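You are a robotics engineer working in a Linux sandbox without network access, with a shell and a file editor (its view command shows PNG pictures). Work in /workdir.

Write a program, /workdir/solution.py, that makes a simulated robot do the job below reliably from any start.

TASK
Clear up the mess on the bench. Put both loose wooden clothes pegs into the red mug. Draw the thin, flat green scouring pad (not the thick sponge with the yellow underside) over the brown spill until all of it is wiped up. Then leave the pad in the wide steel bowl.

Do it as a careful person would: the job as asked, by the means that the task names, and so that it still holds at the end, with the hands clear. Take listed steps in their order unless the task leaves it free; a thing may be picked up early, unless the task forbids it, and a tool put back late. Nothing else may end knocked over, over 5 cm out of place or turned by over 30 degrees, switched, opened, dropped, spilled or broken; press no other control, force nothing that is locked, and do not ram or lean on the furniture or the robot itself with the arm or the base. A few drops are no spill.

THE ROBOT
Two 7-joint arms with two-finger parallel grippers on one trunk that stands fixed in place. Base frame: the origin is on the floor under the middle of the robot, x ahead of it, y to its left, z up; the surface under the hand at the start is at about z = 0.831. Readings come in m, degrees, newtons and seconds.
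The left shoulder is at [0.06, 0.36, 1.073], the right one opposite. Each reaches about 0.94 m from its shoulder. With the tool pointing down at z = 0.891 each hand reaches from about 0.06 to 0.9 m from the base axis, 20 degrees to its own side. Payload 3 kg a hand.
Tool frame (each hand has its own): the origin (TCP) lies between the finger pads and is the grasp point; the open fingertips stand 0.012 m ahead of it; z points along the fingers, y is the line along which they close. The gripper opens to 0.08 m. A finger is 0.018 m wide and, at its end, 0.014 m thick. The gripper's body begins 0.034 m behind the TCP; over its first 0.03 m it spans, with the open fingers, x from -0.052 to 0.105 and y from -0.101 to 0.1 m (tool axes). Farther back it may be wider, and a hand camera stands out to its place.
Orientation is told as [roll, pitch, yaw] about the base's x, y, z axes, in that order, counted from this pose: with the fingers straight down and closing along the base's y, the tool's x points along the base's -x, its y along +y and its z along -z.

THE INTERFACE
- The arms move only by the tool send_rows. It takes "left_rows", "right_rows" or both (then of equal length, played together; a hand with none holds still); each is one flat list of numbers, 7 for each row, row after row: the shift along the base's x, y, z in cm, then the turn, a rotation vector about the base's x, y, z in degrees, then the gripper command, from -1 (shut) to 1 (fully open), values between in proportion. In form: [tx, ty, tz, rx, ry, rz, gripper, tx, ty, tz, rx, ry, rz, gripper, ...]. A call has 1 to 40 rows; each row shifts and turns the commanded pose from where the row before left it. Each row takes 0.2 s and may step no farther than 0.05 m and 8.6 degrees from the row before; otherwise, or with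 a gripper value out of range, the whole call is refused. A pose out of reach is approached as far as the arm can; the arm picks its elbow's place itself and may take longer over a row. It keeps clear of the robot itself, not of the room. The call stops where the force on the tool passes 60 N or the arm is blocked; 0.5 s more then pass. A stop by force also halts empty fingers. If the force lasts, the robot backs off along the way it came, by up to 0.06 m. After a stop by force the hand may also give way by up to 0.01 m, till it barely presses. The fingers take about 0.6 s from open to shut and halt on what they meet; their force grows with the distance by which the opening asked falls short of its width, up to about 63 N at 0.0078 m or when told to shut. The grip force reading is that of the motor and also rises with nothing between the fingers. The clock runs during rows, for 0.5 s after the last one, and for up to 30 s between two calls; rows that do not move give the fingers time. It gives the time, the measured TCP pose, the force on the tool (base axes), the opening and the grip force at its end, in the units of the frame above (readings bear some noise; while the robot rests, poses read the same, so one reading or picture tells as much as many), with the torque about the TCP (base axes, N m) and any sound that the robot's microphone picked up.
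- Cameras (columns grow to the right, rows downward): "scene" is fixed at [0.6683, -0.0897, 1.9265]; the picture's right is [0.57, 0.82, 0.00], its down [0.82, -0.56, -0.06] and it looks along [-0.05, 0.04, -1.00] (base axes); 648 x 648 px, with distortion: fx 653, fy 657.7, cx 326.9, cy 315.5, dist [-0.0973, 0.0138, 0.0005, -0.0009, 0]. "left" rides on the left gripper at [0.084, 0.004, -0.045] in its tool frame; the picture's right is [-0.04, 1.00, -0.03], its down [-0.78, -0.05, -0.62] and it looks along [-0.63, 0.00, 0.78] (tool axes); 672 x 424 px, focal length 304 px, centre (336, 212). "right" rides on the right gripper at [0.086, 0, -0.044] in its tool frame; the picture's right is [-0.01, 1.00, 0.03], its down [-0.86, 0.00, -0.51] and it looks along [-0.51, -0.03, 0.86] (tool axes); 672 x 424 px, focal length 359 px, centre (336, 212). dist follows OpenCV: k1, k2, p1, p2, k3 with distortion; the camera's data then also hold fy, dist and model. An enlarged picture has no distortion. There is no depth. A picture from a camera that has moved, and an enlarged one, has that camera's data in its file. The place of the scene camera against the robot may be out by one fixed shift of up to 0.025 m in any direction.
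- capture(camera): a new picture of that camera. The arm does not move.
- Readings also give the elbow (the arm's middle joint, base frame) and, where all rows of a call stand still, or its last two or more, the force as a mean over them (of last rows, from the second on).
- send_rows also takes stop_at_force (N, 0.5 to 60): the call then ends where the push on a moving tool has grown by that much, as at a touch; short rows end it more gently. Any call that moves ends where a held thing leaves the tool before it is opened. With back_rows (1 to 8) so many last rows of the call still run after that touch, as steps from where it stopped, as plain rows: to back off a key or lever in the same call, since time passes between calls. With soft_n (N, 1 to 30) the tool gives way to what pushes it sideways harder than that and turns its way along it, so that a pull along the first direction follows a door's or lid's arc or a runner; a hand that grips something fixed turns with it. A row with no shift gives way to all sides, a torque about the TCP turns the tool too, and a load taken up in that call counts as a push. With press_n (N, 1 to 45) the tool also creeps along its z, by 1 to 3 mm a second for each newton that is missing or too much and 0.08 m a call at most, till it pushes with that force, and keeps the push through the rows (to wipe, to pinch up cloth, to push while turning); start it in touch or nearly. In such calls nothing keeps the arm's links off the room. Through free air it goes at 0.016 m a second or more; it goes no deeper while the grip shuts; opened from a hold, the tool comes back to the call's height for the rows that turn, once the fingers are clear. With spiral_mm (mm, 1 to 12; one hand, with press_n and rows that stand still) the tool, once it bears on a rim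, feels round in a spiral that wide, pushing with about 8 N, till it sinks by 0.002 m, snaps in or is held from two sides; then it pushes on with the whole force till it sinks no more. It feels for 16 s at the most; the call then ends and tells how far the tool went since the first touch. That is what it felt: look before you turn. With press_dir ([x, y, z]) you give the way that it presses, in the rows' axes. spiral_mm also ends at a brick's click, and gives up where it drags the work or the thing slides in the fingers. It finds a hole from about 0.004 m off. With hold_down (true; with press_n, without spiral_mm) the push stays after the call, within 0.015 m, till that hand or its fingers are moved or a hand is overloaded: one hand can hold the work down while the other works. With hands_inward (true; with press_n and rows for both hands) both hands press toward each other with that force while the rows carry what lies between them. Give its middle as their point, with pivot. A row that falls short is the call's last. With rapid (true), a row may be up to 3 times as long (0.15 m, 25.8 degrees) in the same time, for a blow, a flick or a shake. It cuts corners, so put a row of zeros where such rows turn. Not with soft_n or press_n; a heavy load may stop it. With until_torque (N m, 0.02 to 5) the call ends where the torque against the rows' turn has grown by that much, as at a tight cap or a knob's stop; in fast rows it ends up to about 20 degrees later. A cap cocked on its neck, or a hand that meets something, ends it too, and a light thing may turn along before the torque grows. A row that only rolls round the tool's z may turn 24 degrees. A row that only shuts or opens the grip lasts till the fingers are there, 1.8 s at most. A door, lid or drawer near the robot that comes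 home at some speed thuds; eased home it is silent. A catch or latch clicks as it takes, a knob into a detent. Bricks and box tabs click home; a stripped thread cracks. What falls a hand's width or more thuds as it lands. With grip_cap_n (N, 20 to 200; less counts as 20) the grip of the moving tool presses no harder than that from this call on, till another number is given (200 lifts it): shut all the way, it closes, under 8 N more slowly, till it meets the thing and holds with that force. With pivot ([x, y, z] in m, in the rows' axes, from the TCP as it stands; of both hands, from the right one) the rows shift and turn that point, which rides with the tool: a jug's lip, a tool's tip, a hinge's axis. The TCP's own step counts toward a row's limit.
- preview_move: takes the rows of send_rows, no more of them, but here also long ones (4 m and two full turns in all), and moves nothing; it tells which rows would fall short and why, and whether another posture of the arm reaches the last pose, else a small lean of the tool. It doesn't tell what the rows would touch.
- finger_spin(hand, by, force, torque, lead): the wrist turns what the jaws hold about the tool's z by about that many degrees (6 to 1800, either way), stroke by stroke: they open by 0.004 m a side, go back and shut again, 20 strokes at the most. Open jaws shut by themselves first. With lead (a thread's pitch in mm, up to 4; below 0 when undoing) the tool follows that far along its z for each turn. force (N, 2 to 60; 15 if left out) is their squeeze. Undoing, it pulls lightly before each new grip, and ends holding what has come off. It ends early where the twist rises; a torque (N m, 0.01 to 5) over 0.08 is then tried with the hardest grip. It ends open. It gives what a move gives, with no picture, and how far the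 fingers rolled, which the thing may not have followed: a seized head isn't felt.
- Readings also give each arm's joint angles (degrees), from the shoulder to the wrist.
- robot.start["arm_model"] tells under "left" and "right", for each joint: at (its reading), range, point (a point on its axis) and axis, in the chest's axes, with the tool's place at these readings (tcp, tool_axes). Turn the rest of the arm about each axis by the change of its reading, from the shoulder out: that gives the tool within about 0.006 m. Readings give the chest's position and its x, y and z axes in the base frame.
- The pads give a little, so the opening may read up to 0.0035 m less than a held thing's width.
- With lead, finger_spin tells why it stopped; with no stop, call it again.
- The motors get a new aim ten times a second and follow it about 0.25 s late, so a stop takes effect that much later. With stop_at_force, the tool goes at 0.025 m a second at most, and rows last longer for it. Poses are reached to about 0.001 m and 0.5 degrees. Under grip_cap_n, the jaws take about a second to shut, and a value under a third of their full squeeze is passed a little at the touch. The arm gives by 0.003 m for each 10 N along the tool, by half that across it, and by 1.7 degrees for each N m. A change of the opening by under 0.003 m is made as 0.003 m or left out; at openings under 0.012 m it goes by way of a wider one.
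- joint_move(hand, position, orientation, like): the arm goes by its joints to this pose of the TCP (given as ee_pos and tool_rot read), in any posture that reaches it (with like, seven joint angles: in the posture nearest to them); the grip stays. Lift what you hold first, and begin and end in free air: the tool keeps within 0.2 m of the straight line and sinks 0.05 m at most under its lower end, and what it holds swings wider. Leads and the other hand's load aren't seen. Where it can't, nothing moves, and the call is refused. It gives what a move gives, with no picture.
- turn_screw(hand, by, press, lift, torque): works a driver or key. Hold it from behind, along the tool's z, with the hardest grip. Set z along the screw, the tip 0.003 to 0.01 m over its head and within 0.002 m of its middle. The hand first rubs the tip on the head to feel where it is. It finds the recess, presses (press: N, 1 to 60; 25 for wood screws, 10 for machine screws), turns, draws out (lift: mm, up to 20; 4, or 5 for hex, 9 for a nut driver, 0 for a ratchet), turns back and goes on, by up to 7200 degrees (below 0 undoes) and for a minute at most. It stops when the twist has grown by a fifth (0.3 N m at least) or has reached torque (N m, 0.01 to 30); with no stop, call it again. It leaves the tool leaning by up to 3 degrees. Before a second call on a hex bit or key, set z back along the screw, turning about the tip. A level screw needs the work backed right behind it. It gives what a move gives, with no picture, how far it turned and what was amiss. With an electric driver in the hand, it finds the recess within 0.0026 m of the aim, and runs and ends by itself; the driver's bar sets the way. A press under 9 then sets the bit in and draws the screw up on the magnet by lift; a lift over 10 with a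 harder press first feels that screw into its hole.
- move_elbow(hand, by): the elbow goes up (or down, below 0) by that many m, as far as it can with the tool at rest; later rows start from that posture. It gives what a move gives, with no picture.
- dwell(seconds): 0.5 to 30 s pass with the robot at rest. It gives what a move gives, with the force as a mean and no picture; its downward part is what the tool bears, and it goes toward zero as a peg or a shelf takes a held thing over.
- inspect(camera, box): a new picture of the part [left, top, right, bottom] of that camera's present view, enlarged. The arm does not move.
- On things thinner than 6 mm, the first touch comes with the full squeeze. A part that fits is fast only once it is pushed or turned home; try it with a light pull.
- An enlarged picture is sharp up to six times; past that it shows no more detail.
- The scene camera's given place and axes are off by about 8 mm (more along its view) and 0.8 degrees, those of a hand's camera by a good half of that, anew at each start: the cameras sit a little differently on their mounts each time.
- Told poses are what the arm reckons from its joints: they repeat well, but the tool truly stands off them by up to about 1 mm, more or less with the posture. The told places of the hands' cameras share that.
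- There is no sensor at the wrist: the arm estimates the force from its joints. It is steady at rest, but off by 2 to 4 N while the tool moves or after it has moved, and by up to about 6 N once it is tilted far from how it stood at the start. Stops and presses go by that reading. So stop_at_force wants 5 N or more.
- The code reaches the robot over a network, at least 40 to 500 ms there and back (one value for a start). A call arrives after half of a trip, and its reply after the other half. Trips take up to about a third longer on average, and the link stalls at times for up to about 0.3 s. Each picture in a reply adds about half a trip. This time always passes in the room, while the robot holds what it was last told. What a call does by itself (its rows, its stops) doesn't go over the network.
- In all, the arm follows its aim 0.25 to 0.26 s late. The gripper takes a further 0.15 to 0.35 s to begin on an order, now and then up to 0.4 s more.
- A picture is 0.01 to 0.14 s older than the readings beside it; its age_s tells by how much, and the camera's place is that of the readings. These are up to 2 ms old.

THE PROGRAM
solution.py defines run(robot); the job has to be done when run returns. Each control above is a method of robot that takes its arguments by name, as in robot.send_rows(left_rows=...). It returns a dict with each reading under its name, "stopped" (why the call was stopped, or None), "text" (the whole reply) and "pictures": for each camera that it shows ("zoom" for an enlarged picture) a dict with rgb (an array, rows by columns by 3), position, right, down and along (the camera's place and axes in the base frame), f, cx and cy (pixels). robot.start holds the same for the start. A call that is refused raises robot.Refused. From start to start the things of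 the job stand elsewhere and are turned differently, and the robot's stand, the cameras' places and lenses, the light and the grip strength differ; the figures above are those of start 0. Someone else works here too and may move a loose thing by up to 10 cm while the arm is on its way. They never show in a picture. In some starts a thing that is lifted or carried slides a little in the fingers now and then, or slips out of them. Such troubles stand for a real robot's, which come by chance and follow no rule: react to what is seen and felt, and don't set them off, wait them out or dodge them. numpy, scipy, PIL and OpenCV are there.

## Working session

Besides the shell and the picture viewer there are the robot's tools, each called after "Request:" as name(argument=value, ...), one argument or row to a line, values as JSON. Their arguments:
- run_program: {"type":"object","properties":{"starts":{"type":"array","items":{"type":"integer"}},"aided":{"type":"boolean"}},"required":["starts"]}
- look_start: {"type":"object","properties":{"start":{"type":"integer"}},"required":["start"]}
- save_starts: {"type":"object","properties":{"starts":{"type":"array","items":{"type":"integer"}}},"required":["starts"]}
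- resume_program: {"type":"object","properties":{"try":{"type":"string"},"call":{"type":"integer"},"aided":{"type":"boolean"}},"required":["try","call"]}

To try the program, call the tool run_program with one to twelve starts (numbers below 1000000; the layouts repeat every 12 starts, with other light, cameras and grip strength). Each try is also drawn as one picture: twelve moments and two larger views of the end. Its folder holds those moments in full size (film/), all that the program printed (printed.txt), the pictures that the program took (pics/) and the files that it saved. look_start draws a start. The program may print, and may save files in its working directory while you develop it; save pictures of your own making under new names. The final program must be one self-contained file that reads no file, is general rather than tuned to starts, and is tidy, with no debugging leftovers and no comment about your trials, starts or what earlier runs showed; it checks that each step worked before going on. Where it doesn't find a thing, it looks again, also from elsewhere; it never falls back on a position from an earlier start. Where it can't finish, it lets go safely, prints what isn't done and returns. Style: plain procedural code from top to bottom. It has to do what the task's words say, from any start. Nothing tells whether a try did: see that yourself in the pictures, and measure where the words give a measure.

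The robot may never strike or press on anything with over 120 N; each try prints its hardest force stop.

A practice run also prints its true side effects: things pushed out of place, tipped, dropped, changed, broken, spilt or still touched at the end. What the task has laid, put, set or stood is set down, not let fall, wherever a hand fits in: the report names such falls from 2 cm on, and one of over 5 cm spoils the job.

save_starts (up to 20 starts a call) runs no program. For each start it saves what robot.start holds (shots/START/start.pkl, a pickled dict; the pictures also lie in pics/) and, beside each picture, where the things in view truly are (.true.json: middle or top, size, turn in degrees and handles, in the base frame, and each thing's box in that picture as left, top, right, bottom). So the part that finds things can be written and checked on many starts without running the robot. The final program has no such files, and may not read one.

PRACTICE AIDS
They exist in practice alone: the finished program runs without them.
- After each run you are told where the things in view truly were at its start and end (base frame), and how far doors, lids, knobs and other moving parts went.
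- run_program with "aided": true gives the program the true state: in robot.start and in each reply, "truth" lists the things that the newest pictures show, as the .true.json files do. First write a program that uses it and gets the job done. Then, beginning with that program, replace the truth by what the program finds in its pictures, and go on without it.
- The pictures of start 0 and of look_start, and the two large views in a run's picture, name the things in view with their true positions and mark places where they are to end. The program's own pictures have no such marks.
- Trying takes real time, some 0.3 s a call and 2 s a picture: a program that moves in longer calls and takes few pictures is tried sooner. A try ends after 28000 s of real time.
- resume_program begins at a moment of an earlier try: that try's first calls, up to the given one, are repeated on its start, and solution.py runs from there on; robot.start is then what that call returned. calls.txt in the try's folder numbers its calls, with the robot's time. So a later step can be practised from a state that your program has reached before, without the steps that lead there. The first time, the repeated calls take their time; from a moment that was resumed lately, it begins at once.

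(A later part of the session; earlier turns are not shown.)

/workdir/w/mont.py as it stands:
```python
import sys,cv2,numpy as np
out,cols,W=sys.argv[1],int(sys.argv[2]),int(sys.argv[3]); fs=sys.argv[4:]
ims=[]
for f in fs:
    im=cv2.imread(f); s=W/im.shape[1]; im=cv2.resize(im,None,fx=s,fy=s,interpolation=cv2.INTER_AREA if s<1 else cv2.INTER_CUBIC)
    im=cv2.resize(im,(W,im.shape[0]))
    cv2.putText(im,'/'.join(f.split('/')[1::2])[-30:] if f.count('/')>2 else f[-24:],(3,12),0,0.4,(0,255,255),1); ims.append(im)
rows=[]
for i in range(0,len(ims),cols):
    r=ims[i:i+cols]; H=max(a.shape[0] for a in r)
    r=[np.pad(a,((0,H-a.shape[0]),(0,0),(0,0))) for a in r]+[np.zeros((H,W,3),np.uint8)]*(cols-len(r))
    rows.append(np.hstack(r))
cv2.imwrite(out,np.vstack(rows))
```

View /workdir/w/m.png

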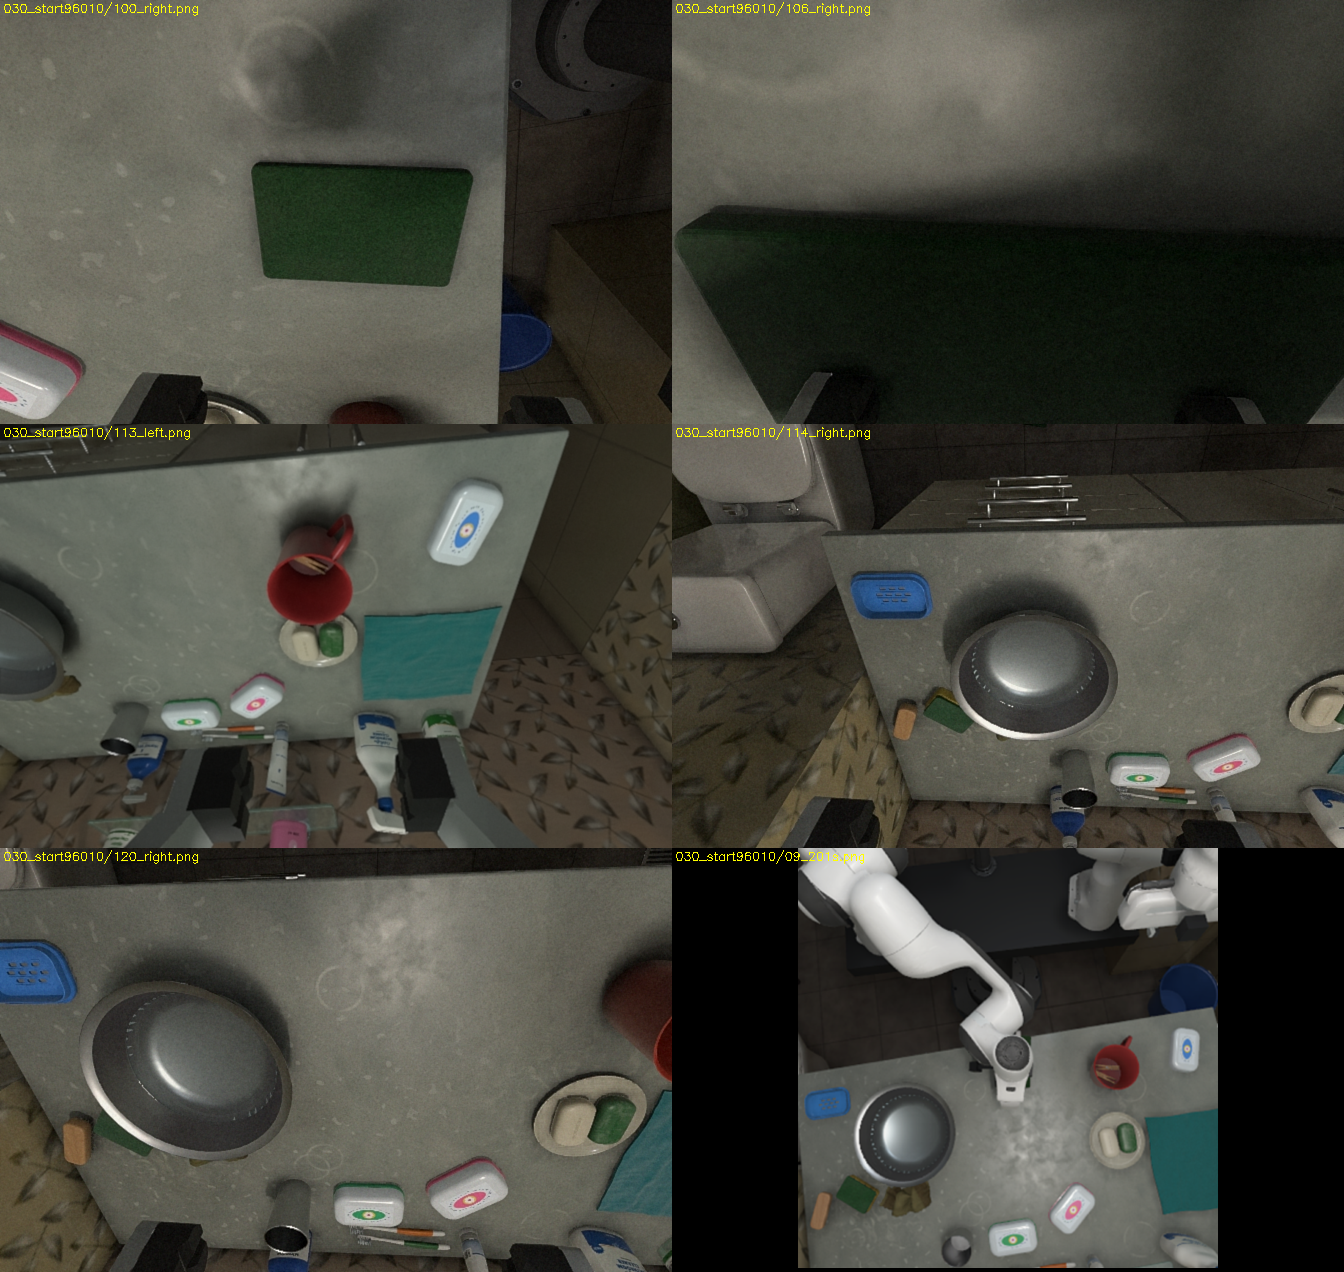

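```bash
cd /workdir && cat w/build.sh; ls w; cp solution.py w/final_v6.py; cat > solution.py <<'EOF'
import numpy as np
def show(tag, r):
    print(tag, {k: r[k] for k in ("right_ee_pos","right_tool_rot","right_width","right_grip_force","right_contact_force","stopped") if k in r})
    for t in r.get("truth", []) or []:
        if "scour" in str(t): print("   ", t)
def run(robot):
    show("start", robot.start)
    print(robot.start["text"])
    show("cap", robot.capture(camera="right"))
    show("capl", robot.capture(camera="left"))
    grips = np.linspace(0.012, 0.08, 8) * 2 / 0.08 - 1
    rows = np.column_stack([np.zeros((8, 6)), grips])
    r = robot.send_rows(right_rows=rows.ravel().tolist()); show("open", r); print(r["text"])
    show("cap", robot.capture(camera="right"))
    show("capl", robot.capture(camera="left"))
    r = robot.send_rows(right_rows=[0,0,3,0,0,0,1]*3); show("up", r)
    show("cap", robot.capture(camera="right"))
    show("capl", robot.capture(camera="left"))
EOF
```

```text
cd /workdir; cat src/[a-f]_*.py > solution.py; [ "$1" = final ] || cat $@ w/dev.py >> solution.py; python -c "import ast;ast.parse(open('solution.py').read())"; wc -l solution.py
a.png
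b.png
build.sh
c.png
dev.py
e1.py
e2.py
e3.py
e4.py
e5.py
ev.sh
h.png
ids.py
j4809.pkl
lg.sh
lib0.py
m.png
m0.png
m1.png
m2.png
m3.png
m4.png
mont.py
pegdbg.py
pegfeat.pkl
raw.sh
shots.py
solution_v2_dev.py
solution_v3_dev.py
src_v2
src_v3
src_v4
src_v5
src_v6
sub.py
t1.py
t10.py
t11.py
t12.py
t13.py
t14.py
t15.py
t16.py
t17.py
t18.py
t2.py
t3.py
t4.py
t5.py
t6.py
t7.py
t8.py
t9.py
tmp.png
tmp2.png
v0.py
v1.py
views.py
x_awk.py
x_bowl.py
x_brush.py
x_cling.py
x_drop.py
x_slip.py
```

Request:
resume_program(
  try="030_start96010",
  call=85,
  aided=true,
)

```text
start 96010: the program ran to its end; ended at 203 s after 8 calls; force stops 0; side effects: none; picture: runs/031_start96010/film.png
truly, at the start (base frame, m): clothes peg middle [0.639, 0.167, 0.836], turned -133.0 degrees; bath mug middle [0.6, 0.289, 0.889], turned -37.0 degrees; clothes peg middle [0.745, 0.143, 0.836], turned 84.0 degrees; scouring pad middle [0.642, -0.054, 0.835]; steel bowl middle [0.72, -0.288, 0.877], turned -178.0 degrees; soap box lid middle [0.581, 0.512, 0.845], turned 165.0 degrees; peg jaw middle [0.64, 0.16, 0.835], turned to -0.0 degrees (shut 0.0, open 14.0); bar of soap middle [0.804, 0.301, 0.847], turned -180.0 degrees; bar of soap middle [0.81, 0.249, 0.847], turned -175.0 degrees
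truly, at the end (base frame, m): clothes peg middle [0.63, 0.266, 0.84], turned -122.0 degrees; bath mug middle [0.6, 0.288, 0.889], turned -36.0 degrees; clothes peg middle [0.605, 0.278, 0.84], turned 81.0 degrees; scouring pad middle [0.571, 0.015, 0.835]; steel bowl middle [0.72, -0.288, 0.877], turned -178.0 degrees; peg jaw middle [0.623, 0.265, 0.84], turned to -0.0 degrees (shut 0.0, open 14.0); peg jaw middle [0.601, 0.283, 0.839], turned to -0.0 degrees (shut 0.0, open 14.0); bar of soap middle [0.81, 0.249, 0.847], turned -175.0 degrees; soap saucer middle [0.807, 0.275, 0.837], turned -178.0 degrees; bar of soap middle [0.804, 0.301, 0.847], turned -180.0 degrees; soap box lid middle [0.967, 0.123, 0.857], turned -48.0 degrees; soap box middle [0.967, 0.123, 0.842], turned -48.0 degrees; top bench chest drawer middle [0.786, -0.296, 0.717], slid to -0.0 (shut 0.0, open 0.535); soap box lid middle [1.022, -0.042, 0.857], turned -88.0 degrees
truly, parts that move: peg jaw turns from 0 (shut) to 14 (open) degrees: -0 at the start, -0 to -0 on the way, -0 at the end; peg jaw turns from 0 (shut) to 14 (open) degrees: -0 at the start, -0 to -0 on the way, -0 at the end; peg jaw turns from 0 (shut) to 14 (open) degrees: -0 at the start, -0 to -0 on the way, -0 at the end; peg jaw turns from 0 (shut) to 14 (open) degrees: -0 at the start, -0 to -0 on the way, -0 at the end; peg jaw turns from 0 (shut) to 14 (open) degrees: -0 at the start, -0 to -0 on the way, -0 at the end; peg jaw turns from 0 (shut) to 14 (open) degrees: -0 at the start, -0 to -0 on the way, -0 at the end; peg jaw turns from 0 (shut) to 14 (open) degrees: -0 at the start, -0 to -0 on the way, -0 at the end; peg jaw turns from 0 (shut) to 14 (open) degrees: -0 at the start, -0 to -0 on the way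, -0 at the end
 -0.051, 0.848], [0.674, 0.042, 0.861], [0.533, 0.068, 0.867], [0.515, -0.025, 0.855]], 'top_z': 0.878}
open {'right_ee_pos': [0.5915, 0.0077, 0.8885], 'right_tool_rot': [0.1, 0.2, 79.9], 'right_width': 0.08, 'right_grip_force': 0.0, 'right_contact_force': [1.0, -0.9, -0.8], 'stopped': None}
    {'name': 'scouring pad', 'centre': [0.571, 0.015, 0.835], 'corners': [[0.637, -0.042, 0.834], [0.65, 0.053, 0.834], [0.505, 0.072, 0.836], [0.492, -0.022, 0.836]], 'top_z': 0.839}
t: 200.2
left_ee_pos: [0.4308, 0.3004, 1.3002]
left_tool_rot: [0.0, -3.9, -0.3]
left_contact_force: [0.1, 1.3, 0.8]
left_mean force: [0.22, 1.34, 0.74]
left_wrist_torque: [-0.38, 0.02, -0.11]
left_width: 0.04
left_grip_force: 0.1
left_joint angles: [17.0, -32.8, -5.1, 117.4, -3.6, 91.6, 12.1]
left_elbow: [-0.036, 0.397, 1.3831]
right_ee_pos: [0.5915, 0.0077, 0.8885]
right_tool_rot: [0.1, 0.2, 79.9]
right_contact_force: [1.0, -0.9, -0.8]
right_mean force: [0.95, -0.87, -1.16]
right_wrist_torque: [0.0, 0.02, 0.03]
right_width: 0.08
right_grip_force: 0.0
right_joint angles: [28.5, 29.8, 6.8, 104.9, -4.8, 45.7, -42.1]
right_elbow: [0.2559, -0.243, 1.3061]
right joints allow a turn about the tool's z of: [190.0, -190.0]
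chest position: [0.0, 0.0002, 1.0728]
chest axes: [[1.0, 0.0, 0.0], [0.0, 1.0, 0.0], [0.0, 0.0, 1.0]]
cap {'stopped': None}
    {'name': 'scouring pad', 'centre': [0.571, 0.015, 0.835], 'corners': [[0.637, -0.042, 0.834], [0.65, 0.053, 0.834], [0.505, 0.072, 0.836], [0.492, -0.022, 0.836]], 'top_z': 0.839}
capl {'stopped': None}
    {'name': 'scouring pad', 'centre': [0.571, 0.015, 0.835], 'corners': [[0.637, -0.042, 0.834], [0.65, 0.053, 0.834], [0.505, 0.072, 0.836], [0.492, -0.022, 0.836]], 'top_z': 0.839}
up {'right_ee_pos': [0.5914, 0.007, 0.9787], 'right_tool_rot': [0.1, 0.2, 79.9], 'right_width': 0.08, 'right_grip_force': 0.1, 'right_contact_force': [3.5, -2.3, -1.0], 'stopped': None}
    {'name': 'scouring pad', 'centre': [0.571, 0.015, 0.835], 'corners': [[0.637, -0.042, 0.834], [0.65, 0.053, 0.834], [0.505, 0.072, 0.836], [0.492, -0.022, 0.836]], 'top_z': 0.839}
cap {'stopped': None}
    {'name': 'scouring pad', 'centre': [0.571, 0.015, 0.835], 'corners': [[0.637, -0.042, 0.834], [0.65, 0.053, 0.834], [0.505, 0.072, 0.836], [0.492, -0.022, 0.836]], 'top_z': 0.839}
capl {'stopped': None}
    {'name': 'scouring pad', 'centre': [0.571, 0.015, 0.835], 'corners': [[0.637, -0.042, 0.834], [0.65, 0.053, 0.834], [0.505, 0.072, 0.836], [0.492, -0.022, 0.836]], 'top_z': 0.839}
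```

```bash
cd /workdir && cp w/final_v6.py solution.py; d=runs/031_start96010; head -30 $d/printed.txt | cut -c1-300; ls $d/pics | grep png; tail -12 $d/calls.txt; python w/mont.py w/m.png 2 672 $(ls $d/pics/*right.png $d/pics/*left.png | sort | tail -6)
```

```text
start {'right_ee_pos': [0.5918, 0.0079, 0.8889], 'right_tool_rot': [0.2, 0.2, 79.8], 'right_width': 0.0, 'right_grip_force': 19.7, 'right_contact_force': [0.7, -1.3, -2.2], 'stopped': None}
    {'name': 'scouring pad', 'centre': [0.596, 0.008, 0.864], 'corners': [[0.657, -0.051, 0.85], [0.675, 0.042, 0.864], [0.534, 0.069, 0.868], [0.516, -0.024, 0.855]], 'top_z': 0.878}
t: 196.6
left_ee_pos: [0.431, 0.3005, 1.3001]
left_tool_rot: [0.0, -3.9, -0.3]
left_contact_force: [-0.1, 1.7, 0.1]
left_wrist_torque: [-0.42, 0.01, -0.1]
left_width: 0.04
left_grip_force: 0.1
left_joint angles: [17.0, -32.8, -5.1, 117.4, -3.6, 91.6, 12.1]
left_elbow: [-0.036, 0.397, 1.3831]
right_ee_pos: [0.5918, 0.0079, 0.8889]
right_tool_rot: [0.2, 0.2, 79.8]
right_contact_force: [0.7, -1.3, -2.2]
right_wrist_torque: [-0.08, 0.0, 0.05]
right_width: 0.0
right_grip_force: 19.7
right_joint angles: [28.5, 29.8, 6.8, 104.9, -4.8, 45.8, -42.1]
right_elbow: [0.2559, -0.243, 1.3061]
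right joints allow a turn about the tool's z of: [190.0, -190.0]
chest position: [0.0002, 0.0003, 1.0728]
chest axes: [[1.0, 0.0, -0.0002], [0.0, 1.0, -0.0001], [0.0002, 0.0001, 1.0]]
cap {'stopped': None}
    {'name': 'scouring pad', 'centre': [0.595, 0.008, 0.863], 'corners': [[0.656, -0.051, 0.847], [0.674, 0.042, 0.861], [0.533, 0.068, 0.867], [0.515, -0.024, 0.854]], 'top_z': 0.878}
capl {'stopped': None}
    {'name': 'scouring pad', 'centre': [0.595, 0.008, 0.863], 'corners': [[0.657, -0.051, 0.848], [0.674, 0.042, 0.861], [0.533, 0.068, 0.867], [0.515, -0.025, 0.855]], 'top_z': 0.878}
open {'right_ee_pos': [0.5915, 0.0077, 0.8885], 'right_tool_rot': [0.1, 0.2, 79.9], 'right_width': 0.08, 'right_grip_force': 0.0, 'right_contact_force': [1.0, -0.9, -0.8], 'stopped': None}
    {'name': 'scouring pad', 'centre': [0.571, 0.015, 0.835], 'corners': [[0.637, -0.042, 0.834], [0.65, 0.053, 0.834], [0.505, 0.072, 0.836], [0.492, -0.022, 0.836]], 'top_z': 0.839}
t: 200.2
left_ee_pos: [0.4308, 0.3004, 1.3002]
111_right.png
112_left.png
115_right.png
116_left.png
118_right.png
119_left.png
82 188.2 s capture
83 189.8 s send_rows
84 195.2 s send_rows
85 196.6 s send_rows
86 196.8 s capture
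87 197.2 s capture
88 200.2 s send_rows
89 200.4 s capture
90 200.8 s capture
91 202.4 s send_rows
92 202.6 s capture
93 203.1 s capture
```

View /workdir/w/m.png

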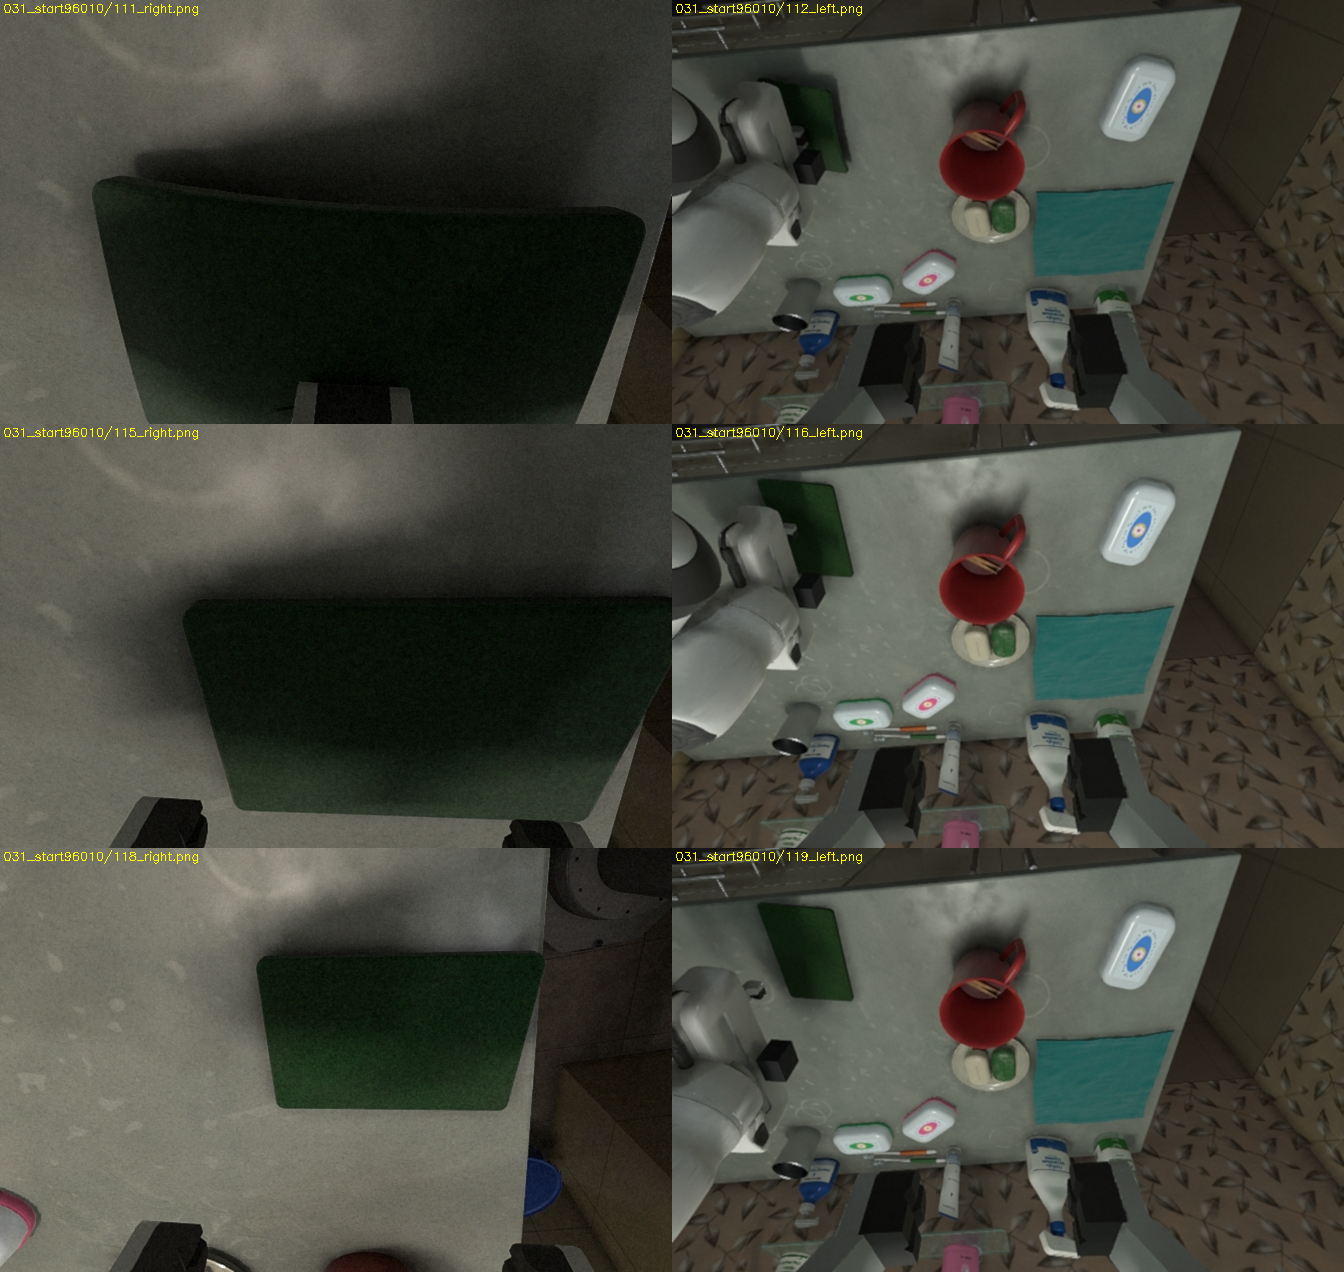

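```bash
cd /workdir && cat > solution.py <<'EOF'
import numpy as np
def show(tag, r):
    print(tag, [r[k] for k in ("right_ee_pos","right_width","right_grip_force","right_contact_force","stopped") if k in r])
    for t in r.get("truth", []) or []:
        if "scour" in str(t): print("   ", t)
def run(robot):
    show("start", robot.start)
    show("cap", robot.capture(camera="right"))
    show("capl", robot.capture(camera="left"))
EOF
```

```text
(no output)
```

Request:
resume_program(
  try="030_start96010",
  call=86,
  aided=true,
)

```text
start 96010: the program ran to its end; ended at 202 s after 2 calls; force stops 0; side effects: scourer is still touched; picture: runs/032_start96010/film.png
truly, at the start (base frame, m): clothes peg middle [0.639, 0.167, 0.836], turned -133.0 degrees; bath mug middle [0.6, 0.289, 0.889], turned -37.0 degrees; clothes peg middle [0.745, 0.143, 0.836], turned 84.0 degrees; scouring pad middle [0.642, -0.054, 0.835]; steel bowl middle [0.72, -0.288, 0.877], turned -178.0 degrees; soap box lid middle [0.581, 0.512, 0.845], turned 165.0 degrees; peg jaw middle [0.64, 0.16, 0.835], turned to -0.0 degrees (shut 0.0, open 14.0); bar of soap middle [0.804, 0.301, 0.847], turned -180.0 degrees; bar of soap middle [0.81, 0.249, 0.847], turned -175.0 degrees
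truly, at the end (base frame, m): clothes peg middle [0.63, 0.266, 0.84], turned -122.0 degrees; bath mug middle [0.6, 0.288, 0.889], turned -36.0 degrees; clothes peg middle [0.605, 0.278, 0.84], turned 81.0 degrees; scouring pad middle [0.558, 0.014, 0.86]; steel bowl middle [0.72, -0.288, 0.877], turned -178.0 degrees; peg jaw middle [0.623, 0.265, 0.84], turned to -0.0 degrees (shut 0.0, open 14.0); peg jaw middle [0.601, 0.283, 0.839], turned to -0.0 degrees (shut 0.0, open 14.0); bar of soap middle [0.81, 0.249, 0.847], turned -175.0 degrees; soap saucer middle [0.807, 0.275, 0.837], turned -178.0 degrees; bar of soap middle [0.804, 0.301, 0.847], turned -180.0 degrees; soap box lid middle [0.967, 0.123, 0.857], turned -48.0 degrees; soap box middle [0.967, 0.123, 0.842], turned -48.0 degrees; top bench chest drawer middle [0.786, -0.296, 0.717], slid to -0.0 (shut 0.0, open 0.535); khaki wiping cloth middle [0.878, -0.304, 0.803], its own corners [[0.84, -0.224, 0.716], [0.867, -0.347, 0.704], [0.905, -0.392, 0.831], [0.904, -0.261, 0.831]], 18% lying open; soap box lid middle [1.022, -0.042, 0.857], turned -88.0 degrees; soap box middle [1.022, -0.042, 0.842], turned -88.0 degrees
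truly, parts that move: peg jaw turns from 0 (shut) to 14 (open) degrees: -0 at the start, -0 to -0 on the way, -0 at the end; peg jaw turns from 0 (shut) to 14 (open) degrees: -0 at the start, -0 to -0 on the way, -0 at the end; peg jaw turns from 0 (shut) to 14 (open) degrees: -0 at the start, -0 to -0 on the way, -0 at the end; top bench chest drawer slides from 0 (shut) to 535 (open) mm: -0 at the start, -0 to -0 on the way, -0 at the end
start [[0.5914, 0.0078, 0.8888], 0.08, 0.1, [0.9, -1.7, -1.8], None]
    {'name': 'scouring pad', 'centre': [0.558, 0.014, 0.86], 'corners': [[0.619, -0.042, 0.837], [0.633, 0.053, 0.844], [0.494, 0.072, 0.871], [0.48, -0.022, 0.864]], 'top_z': 0.877}
cap [None]
    {'name': 'scouring pad', 'centre': [0.558, 0.014, 0.86], 'corners': [[0.62, -0.042, 0.837], [0.633, 0.053, 0.843], [0.494, 0.072, 0.871], [0.48, -0.022, 0.864]], 'top_z': 0.877}
capl [None]
    {'name': 'scouring pad', 'centre': [0.558, 0.014, 0.86], 'corners': [[0.62, -0.042, 0.837], [0.633, 0.053, 0.844], [0.494, 0.072, 0.871], [0.48, -0.022, 0.864]], 'top_z': 0.877}
```

Request:
resume_program(
  try="030_start96010",
  call=84,
  aided=true,
)

```text
start 96010: the program ran to its end; ended at 196 s after 2 calls; force stops 0; side effects: scourer is still touched; picture: runs/033_start96010/film.png
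truly, at the start (base frame, m): clothes peg middle [0.639, 0.167, 0.836], turned -133.0 degrees; bath mug middle [0.6, 0.289, 0.889], turned -37.0 degrees; clothes peg middle [0.745, 0.143, 0.836], turned 84.0 degrees; scouring pad middle [0.642, -0.054, 0.835]; steel bowl middle [0.72, -0.288, 0.877], turned -178.0 degrees; soap box lid middle [0.581, 0.512, 0.845], turned 165.0 degrees; peg jaw middle [0.64, 0.16, 0.835], turned to -0.0 degrees (shut 0.0, open 14.0); bar of soap middle [0.804, 0.301, 0.847], turned -180.0 degrees; bar of soap middle [0.81, 0.249, 0.847], turned -175.0 degrees
truly, at the end (base frame, m): clothes peg middle [0.63, 0.266, 0.84], turned -122.0 degrees; bath mug middle [0.6, 0.288, 0.889], turned -36.0 degrees; clothes peg middle [0.605, 0.278, 0.84], turned 81.0 degrees; scouring pad middle [0.596, 0.011, 0.842]; steel bowl middle [0.72, -0.288, 0.877], turned -178.0 degrees; peg jaw middle [0.623, 0.265, 0.84], turned to -0.0 degrees (shut 0.0, open 14.0); peg jaw middle [0.601, 0.283, 0.839], turned to -0.0 degrees (shut 0.0, open 14.0); bar of soap middle [0.81, 0.249, 0.847], turned -175.0 degrees; soap saucer middle [0.807, 0.275, 0.837], turned -178.0 degrees; bar of soap middle [0.804, 0.301, 0.847], turned -180.0 degrees; top bench chest drawer middle [0.786, -0.296, 0.717], slid to -0.0 (shut 0.0, open 0.535); soap box middle [0.967, 0.123, 0.842], turned -48.0 degrees; soap box lid middle [0.967, 0.123, 0.857], turned -48.0 degrees; right bench cupboard door middle [0.539, 0.163, 0.474], turned to 0.0 degrees (shut 0.0, open 108.0); khaki wiping cloth middle [0.878, -0.304, 0.803], its own corners [[0.84, -0.224, 0.716], [0.867, -0.347, 0.704], [0.905, -0.392, 0.831], [0.904, -0.261, 0.831]], 18% lying open; soap box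 middle [1.022, -0.042, 0.842], turned -88.0 degrees
truly, parts that move: peg jaw turns from 0 (shut) to 14 (open) degrees: -0 at the start, -0 to -0 on the way, -0 at the end; peg jaw turns from 0 (shut) to 14 (open) degrees: -0 at the start, -0 to -0 on the way, -0 at the end; peg jaw turns from 0 (shut) to 14 (open) degrees: -0 at the start, -0 to -0 on the way, -0 at the end; peg jaw turns from 0 (shut) to 14 (open) degrees: -0 at the start, -0 to -0 on the way, -0 at the end; peg jaw turns from 0 (shut) to 14 (open) degrees: -0 at the start, -0 to -0 on the way, -0 at the end; peg jaw turns from 0 (shut) to 14 (open) degrees: -0 at the start, -0 to -0 on the way, -0 at the end; peg jaw turns from 0 (shut) to 14 (open) degrees: -0 at the start, -0 to -0 on the way, -0 at the end; peg jaw turns from 0 (shut) to 14 (open) degrees: -0 at the start, -0 to -0 on the way, -0 at the end
start [[0.5944, 0.0121, 0.8492], 0.0005, 21.7, [-0.8, -1.3, 18.6], None]
    {'name': 'scouring pad', 'centre': [0.595, 0.011, 0.842], 'corners': [[0.556, -0.03, 0.838], [0.653, -0.028, 0.845], [0.636, 0.05, 0.838], [0.536, 0.051, 0.839]], 'top_z': 0.876}
cap [None]
    {'name': 'scouring pad', 'centre': [0.596, 0.011, 0.842], 'corners': [[0.556, -0.03, 0.838], [0.656, -0.027, 0.843], [0.636, 0.051, 0.838], [0.536, 0.051, 0.838]], 'top_z': 0.876}
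capl [None]
    {'name': 'scouring pad', 'centre': [0.596, 0.011, 0.842], 'corners': [[0.556, -0.03, 0.838], [0.658, -0.029, 0.841], [0.635, 0.051, 0.838], [0.534, 0.048, 0.838]], 'top_z': 0.877}
```

```bash
cd /workdir && cp w/final_v6.py solution.py; python w/mont.py w/m.png 2 672 runs/033_start96010/pics/*right.png runs/033_start96010/pics/*left.png runs/032_start96010/pics/*right.png runs/032_start96010/pics/*left.png
```

```text
(no output)
```

View /workdir/w/m.png

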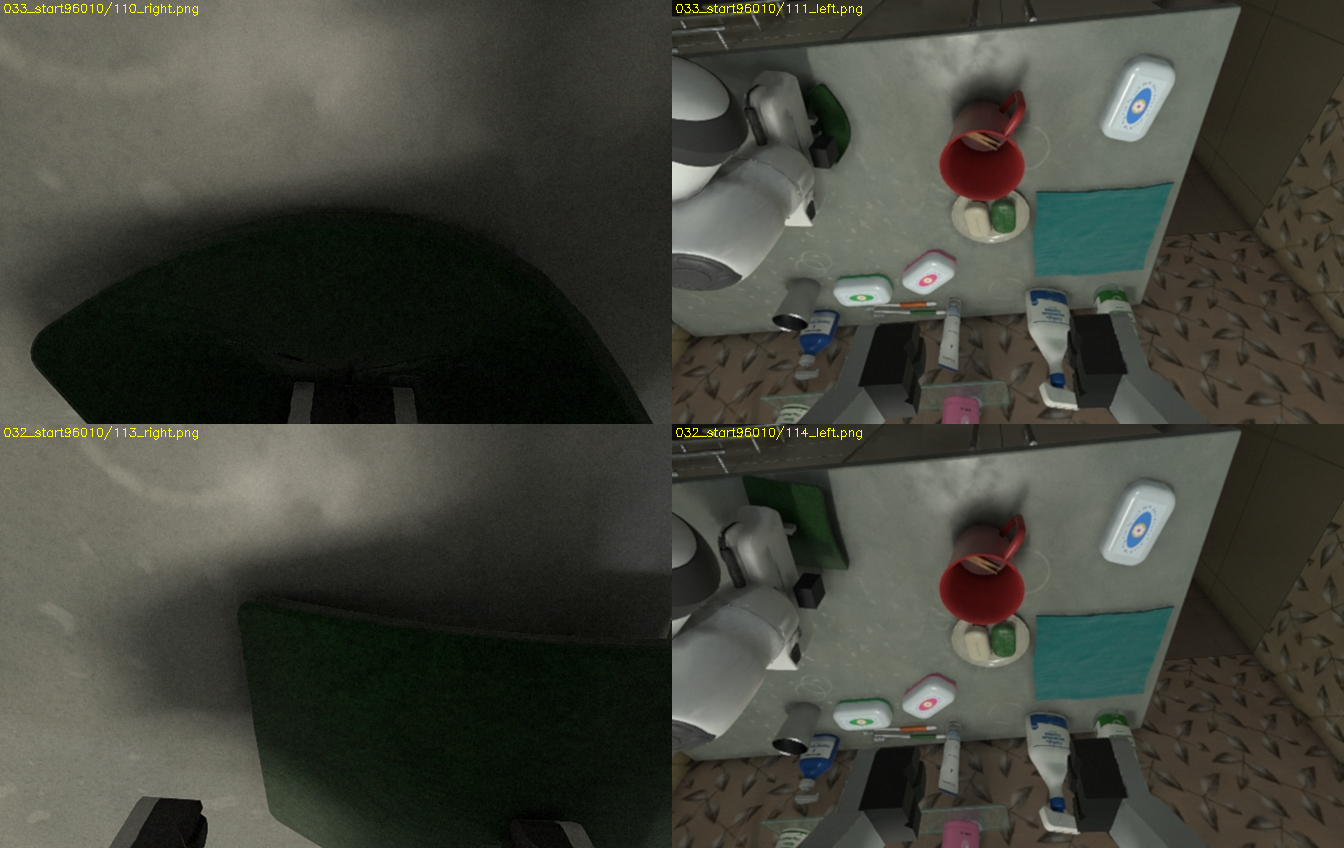

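```bash
cd /workdir && cat src/e_plan.py
```

```text
# ---------------------------------------------------------------- choosing how to take hold

def obstacles(job, moved=None):
    """Gap maps of what is on the bench, but for the thing that is to be moved."""
    along, across = np.moveaxis(to_place(job.mug, GRID), -1, 0)
    to_handle = np.hypot(along - along.clip(0, MUG.handle - 0.009), across) - 0.009
    to_mug = np.minimum(distance(GRID, job.mug) - MUG.radius, to_handle)
    things = [(peg, PEG_SIZE) for peg in job.pegs] + [(job.pad, PAD_SIZE)]
    flat = [footprint(place, size) for place, size in things if place is not None and place is not moved]
    return SimpleNamespace(mug=gap_map(NOWHERE) if moved is job.mug else to_mug,
                           bowl=gap_map(NOWHERE) if moved is job.bowl else distance(GRID, job.bowl) - BOWL.radius,
                           clutter=gap_map(reshaped(job.top & ~job.clear, cv2.MORPH_OPEN, 0.008)),
                           flat=gap_map(np.any([NOWHERE, *flat], 0)), spill=gap_map(job.spill),
                           edge=gap_map(~job.top))


def shortfall(room, wanted):
    """A cost: 0 with the wanted room, 1 with none, and up to 4 for an overlap."""
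    return np.clip(1 - room / wanted, 0, 2) ** 2


def crowding(job, hand, gaps, poses, openings):
    """For each run of poses, a cost for how near hand and forearm come to anything."""
    fingers = np.tile(FINGER_BALLS, (len(poses), 1, 1))
    fingers[..., 1] += np.sign(fingers[..., 1]) * openings[:, None] / 2
    balls = np.concatenate([fingers, np.tile(HAND_BALLS, (len(poses), 1, 1))], 1)
    points = poses[:, :, None, :3] + np.einsum("cnij,cbj->cnbi", tool_axes(poses), balls[..., :3])
    wrist = wrist_of(job, hand, poses)[0][:, :, None]
    forearm = wrist + (job.shoulder[hand] - wrist) * np.linspace(0, 0.3, 5)[:, None]
    points = np.concatenate([points, forearm], 2)
    radii = np.concatenate([balls[0, :, 3], np.full(5, 0.06)])
    cells, heights = cell_of(points), points[..., 2] - job.bench
    mug, bowl, clutter, flat, spill = (
        (np.maximum(gap[cells], heights - top) - radii).min((1, 2))
        for gap, top in ((gaps.mug, MUG.height), (gaps.bowl, BOWL.height), (gaps.clutter, CLUTTER_HEIGHT),
                         (gaps.flat, PEG_SIZE[2]), (gaps.spill, 0.002)))
    tall = np.minimum(mug, bowl)
    return (np.where(tall < 0.007, np.inf, 5 * shortfall(tall, 0.035)) + 2 * shortfall(clutter, 0.02)
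            + 2 * shortfall(flat, 0.008) + 0.5 * shortfall(spill, 0.006))


def best_plan(job, kind, gaps, routes, holds, height, route_costs=0.0, hand_costs=(0.0, 0.0)):
    """The cheapest hand, route and hold that the arm reaches and that keep clear, or None.

    A route is a run of places that the thing passes. A hold is: shift along and across the thing,
    yaw against it, pitch, opening and cost. The fingertips are this high above the bench.
    """
    if not len(routes):
        return None
    routes, holds = np.array(routes, float)[:, None], np.array(holds, float)
    turn, pitch, opening, hold_costs = holds[:, 2:].T
    poses = np.zeros((len(routes), len(holds), routes.shape[2], 6))
    poses[..., :2] = from_place(routes, holds[:, None, :2])
    poses[..., 2] = job.bench + height + (np.abs(direction(pitch)) @ (FINGERTIP, 0.007))[:, None]
    poses[..., 4] = pitch[:, None]
    poses[..., 5] = routes[..., 2] + turn[:, None]
    poses = poses.reshape(-1, *poses.shape[2:])
    openings = np.tile(opening, len(routes))
    best = SimpleNamespace(cost=np.inf)
    for hand, hand_cost in zip(HANDS, hand_costs):
        twist = twist_of(job, hand, poses[:, :1])
        poses[..., 5] += wrapped(twist) - twist
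        spare = wrist_of(job, hand, poses)[1].min(1)
        costs = (np.add.outer(np.broadcast_to(route_costs, len(routes)), hold_costs).ravel() + hand_cost
                 + 1.5 * shortfall(spare, 0.03) + np.abs(poses[:, 0, 5] - pose_of(job, hand)[5]) / 250)
        for failure in job.failures:
            if failure.kind == kind and distance(failure.place, routes[0, 0, 0]) < 0.02:
                costs += 1.5 + 2 * (np.abs(poses[:, 0] - failure.poses[0]) < (0.007, 0.007, 1, 1, 12, 14)).all(1)
        costs[(spare < 0.005) | (np.abs(twist_of(job, hand, poses)).max(1) > TWIST_LIMIT)] = np.inf
        for batch in np.array_split(np.argsort(costs), len(costs) // 200 + 1):
            if costs[batch[0]] >= best.cost:
                break
            totals = costs[batch] + crowding(job, hand, gaps, poses[batch], openings[batch])
            i = batch[totals.argmin()]
            if totals.min() < best.cost:
                best = SimpleNamespace(kind=kind, cost=totals.min(), hand=hand, poses=poses[i].copy(),
                                       opening=openings[i], place=routes[0, 0, 0])
    return best if best.cost < np.inf else None


def cheapest(plans):
    return min(filter(None, plans), key=lambda plan: plan.cost, default=None)


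def reaches(job, hand, vessel):
    return wrist_of(job, hand, upright_pose(job, hand, getattr(job, vessel.name), vessel.height, 0))[1] > 0.015


def roomy_spot(job, gaps, radius):
    """A free spot of the bench that both hands reach, well away from mug and bowl."""
    farther = np.max([distance(GRID, job.shoulder[hand]) for hand in HANDS], 0)
    low = np.min([gaps.clutter, gaps.flat, gaps.spill, gaps.edge], 0)
    cost = (shortfall(np.minimum(gaps.mug, gaps.bowl), 0.2) + 3 * shortfall(low, radius + 0.03)
            + shortfall(ARM_LENGTH + WRIST_SIDE - farther, 0.06))
    return GRID.reshape(-1, 2)[cost.argmin()]


def route_cost(gaps, route, outline, dry=True):
    """A cost for turning a thing on this route and for what its outline comes near."""
    cells = cell_of(from_place(route[1:, None], outline))
    room = np.min([gaps.mug[cells] + 0.01, gaps.bowl[cells] + 0.02, gaps.clutter[cells], gaps.flat[cells],
                   gaps.edge[cells] + 0.005, *[gaps.spill[cells]] * dry], (0, 2))
    cost = shortfall(room, 0.015)
    return cost.max() + 2 * cost.mean() + (np.ptp(route[:, 2]) / 90) ** 2


def straight_routes(place, lengths):
    return [np.linspace(place, place + (*length * direction(heading), 0), len(lengths) + 1)
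            for length, heading in product(lengths, range(0, 360, 30))]


def ground_under(job, peg):
    return PAD_SIZE[2] * (job.pad is not None and footprint(job.pad, PAD_SIZE)[cell_of(peg)])


def peg_holds(pitches=(0, -9, -17, 9, 18, 26, 32, 37), pitch_cost=1.5):
    """The ways to grip a peg; fingers that close askew turn it into line."""
    holds = []
    for along, skew, flip, pitch in product((0, -0.009, 0.009, -0.018, 0.018), range(-45, 46, 9), (0, 180), pitches):
        cos, sin = direction(abs(skew))
        opening = min((0.046 + 0.018 * sin) / cos, FULL_OPENING)
        cost = 1.5 * (along / 0.018) ** 2 + 2 * (skew / 36) ** 2 + pitch_cost * (pitch / 34) ** 2
        holds += [(along, 0, skew + flip, pitch, opening - less, cost + 70 * less) for less in (0, 0.01)]
    return holds


def plan_peg_grip(job, gaps, peg):
    return best_plan(job, "lift", gaps, [[peg]], peg_holds(), ground_under(job, peg))


def plan_peg_lift(job, gaps, peg):
    """A grip to carry a peg by: upright so that it sits deep, well in from the edge and within reach of the mug."""
    return best_plan(job, "lift", gaps, [[peg]], peg_holds(pitch_cost=9), ground_under(job, peg),
                     8 * shortfall(max(gaps.edge[cell_of(peg)], 0), 0.16),
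                     [0 if reaches(job, hand, MUG) else 4 for hand in HANDS])


def pad_holds(shifts_across):
    """The ways to set both fingertips on the pad."""
    holds = []
    for along, across, turn, pitch in product((0, -0.02, 0.02, -0.035, 0.035, -0.05, 0.05), shifts_across,
                                              range(0, 360, 15), (0, -9, -17, 17, 30)):
        if (np.abs([along, across]) + 0.035 * np.abs(direction(turn + 90)) < PAD_SIZE[:2] / 2 - (0.012, 0.008)).all():
            cost = (along / 0.035) ** 2 + (across / 0.02) ** 2 + 2 * (pitch / 34) ** 2
            holds.append((along, across, turn, pitch, WIPE_OPENING, cost))
    return holds


def plan_pad_lift(job, gaps, pad):
    holds = [(0, 0, turn, 0, FULL_OPENING, 0) for turn in (-90, 90)]
    return best_plan(job, "lift", gaps, [[pad]], holds, PAD_SIZE[2],
                     hand_costs=[0 if reaches(job, hand, BOWL) else np.inf for hand in HANDS])


def routes_to_use(job, gaps, place, size, plan_use):
    """The cheapest straight routes to where a flat thing can be taken for a use, and their costs."""
    options = []
    for route in straight_routes(place, (0.04, 0.08, 0.12, 0.16, 0.2)):
        cost = route_cost(gaps, route, outline_of(size)) + 5 * distance(place, route[-1])
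        use = cost < 8 and gaps.edge[cell_of(route[-1])] > size[0] / 2 and plan_use(job, gaps, route[-1])
        if use:
            options.append((cost + use.cost, route))
    options = sorted(options, key=lambda option: option[0])[:12]
    return [route for _, route in options], np.array([cost for cost, _ in options])


def plan_peg_shift(job, gaps, peg):
    """Bring a peg along the bench to a better place: between the fingers or, without room for that, under them."""
    routes, costs = routes_to_use(job, gaps, peg, PEG_SIZE, plan_peg_lift)
    ground = ground_under(job, peg)
    presses = [(along, 0, turn, pitch, 0, (along / 0.02) ** 2 + (pitch / 34) ** 2 + abs(wrapped(turn, 180)) / 90)
               for along, turn, pitch in product((0, -0.012, 0.012), range(0, 360, 15), (0, -17, 18, 36))
               if pitch == 0 or abs(wrapped(turn, 180)) < 20]
    return cheapest([best_plan(job, "shift", gaps, routes, peg_holds(), ground, costs + 1),
                     best_plan(job, "press", gaps, routes, presses, ground + PEG_SIZE[2], costs + 6)])


def plan_slide(job, vessel, routes, costs):
    """Take a vessel by its wall, away from the handle, and slide it along the cheapest of these routes."""
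    place = getattr(job, vessel.name)
    gaps = obstacles(job, place)
    outline = np.vstack([(vessel.foot + 0.005) * direction(np.arange(0, 360, 15)), (0.8 * vessel.handle, 0)])
    costs = [cost + route_cost(gaps, route, outline) for route, cost in zip(routes, costs)]
    for route in routes:
        way = heading_of(route[-1] - place)
        route[:, 2] += way + 180 * (vessel is MUG and abs(wrapped(way - place[2])) < 60) - place[2]
    holds = [(vessel.wall, 0, turn, 0, 0.046, 0) for turn in (-90, 90)]
    return best_plan(job, vessel.name, gaps, routes, holds, vessel.height - 0.02, costs)


def plan_room(job, gaps, thing, plan_grip=plan_peg_grip):
    """Slide the vessel that stands too near a flat thing aside."""
    vessel = MUG if gaps.mug[cell_of(thing)] < gaps.bowl[cell_of(thing)] else BOWL
    place = getattr(job, vessel.name)
    routes, costs = [], []
    for route in straight_routes(place, (0.04, 0.08, 0.12)):
        after = SimpleNamespace(**{**vars(job), vessel.name: route[-1]})
        on_bench = gaps.edge[cell_of(route[-1])] > vessel.radius + 0.01
        grip = on_bench and plan_grip(after, obstacles(after, thing), thing)
        if grip:
            routes.append(route)
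            costs.append((9 if vessel is MUG else 12) + grip.cost + 10 * distance(place, route[-1]))
    return plan_slide(job, vessel, routes, costs)


def plan_way_home(job, vessel):
    """Slide a vessel back to where it stood, and undo as much of a turn as sliding can have caused."""
    place, home = getattr(job, vessel.name), job.homes[vessel.name]
    turn = wrapped(home[2] - place[2])
    return plan_slide(job, vessel, [np.linspace(place, (*home[:2], place[2] + turn * (abs(turn) < 45)), 4)], [0])


def plan_for_pegs(job):
    """The easiest lift of a peg, or a move that makes way for one."""
    plan = None
    for planner, least_cost in ((plan_peg_lift, 0), (plan_peg_shift, 1.8), (plan_room, 10)):
        if plan is None or plan.cost > least_cost:
            plan = cheapest([plan, *(planner(job, obstacles(job, peg), peg) for peg in job.pegs)])
    return plan


def wiping_route(job, pad, heading, park):
    """The pad's places: out to the spill, twice round so that it passes over all of it, and off again."""
    frame = np.array([*park, heading])
    spill = to_place(frame, GRID[job.spill])
    away = np.where(spill.mean(0) < 0, -1, 1)
    cover = PAD_SIZE[:2] / 2 - WIPE_OVERLAP
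    far = (spill * away).max(0) - cover
    near = np.minimum((spill * away).min(0) + cover, far - 0.04)
    corners = np.array([near, (far[0], near[1]), far, (near[0], far[1])]) * away
    loop = at_height(from_place(frame, corners), heading)
    return np.vstack([np.linspace(pad, loop[0], 4)[:-1], loop, loop, np.linspace(loop[0], frame, 3)])


def plan_wipe(job, gaps, pad):
    park = roomy_spot(job, gaps, PAD_SIZE[0] / 2)
    routes = [wiping_route(job, pad, pad[2] + turn, park) for turn in range(-90, 91, 15)]
    costs = [route_cost(gaps, route, outline_of(PAD_SIZE), dry=False) for route in routes]
    return best_plan(job, "wipe", gaps, routes, pad_holds((0,)), PAD_SIZE[2], costs)


def plan_for_pad(job, plan_use):
    """A wipe with the pad or a lift of it, or a move that makes way for that."""
    if job.pad is None:
        return None
    gaps = obstacles(job, job.pad)
    use = plan_use(job, gaps, job.pad)
    if use and use.cost < 5:
        return use
    routes, costs = routes_to_use(job, gaps, job.pad, PAD_SIZE, plan_use)
    drag = best_plan(job, "drag", gaps, routes, pad_holds((0, -0.024, 0.024, -0.037, 0.037)), PAD_SIZE[2], costs + 1)
    return cheapest([use, drag]) or plan_room(job, gaps, job.pad, plan_use)
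```

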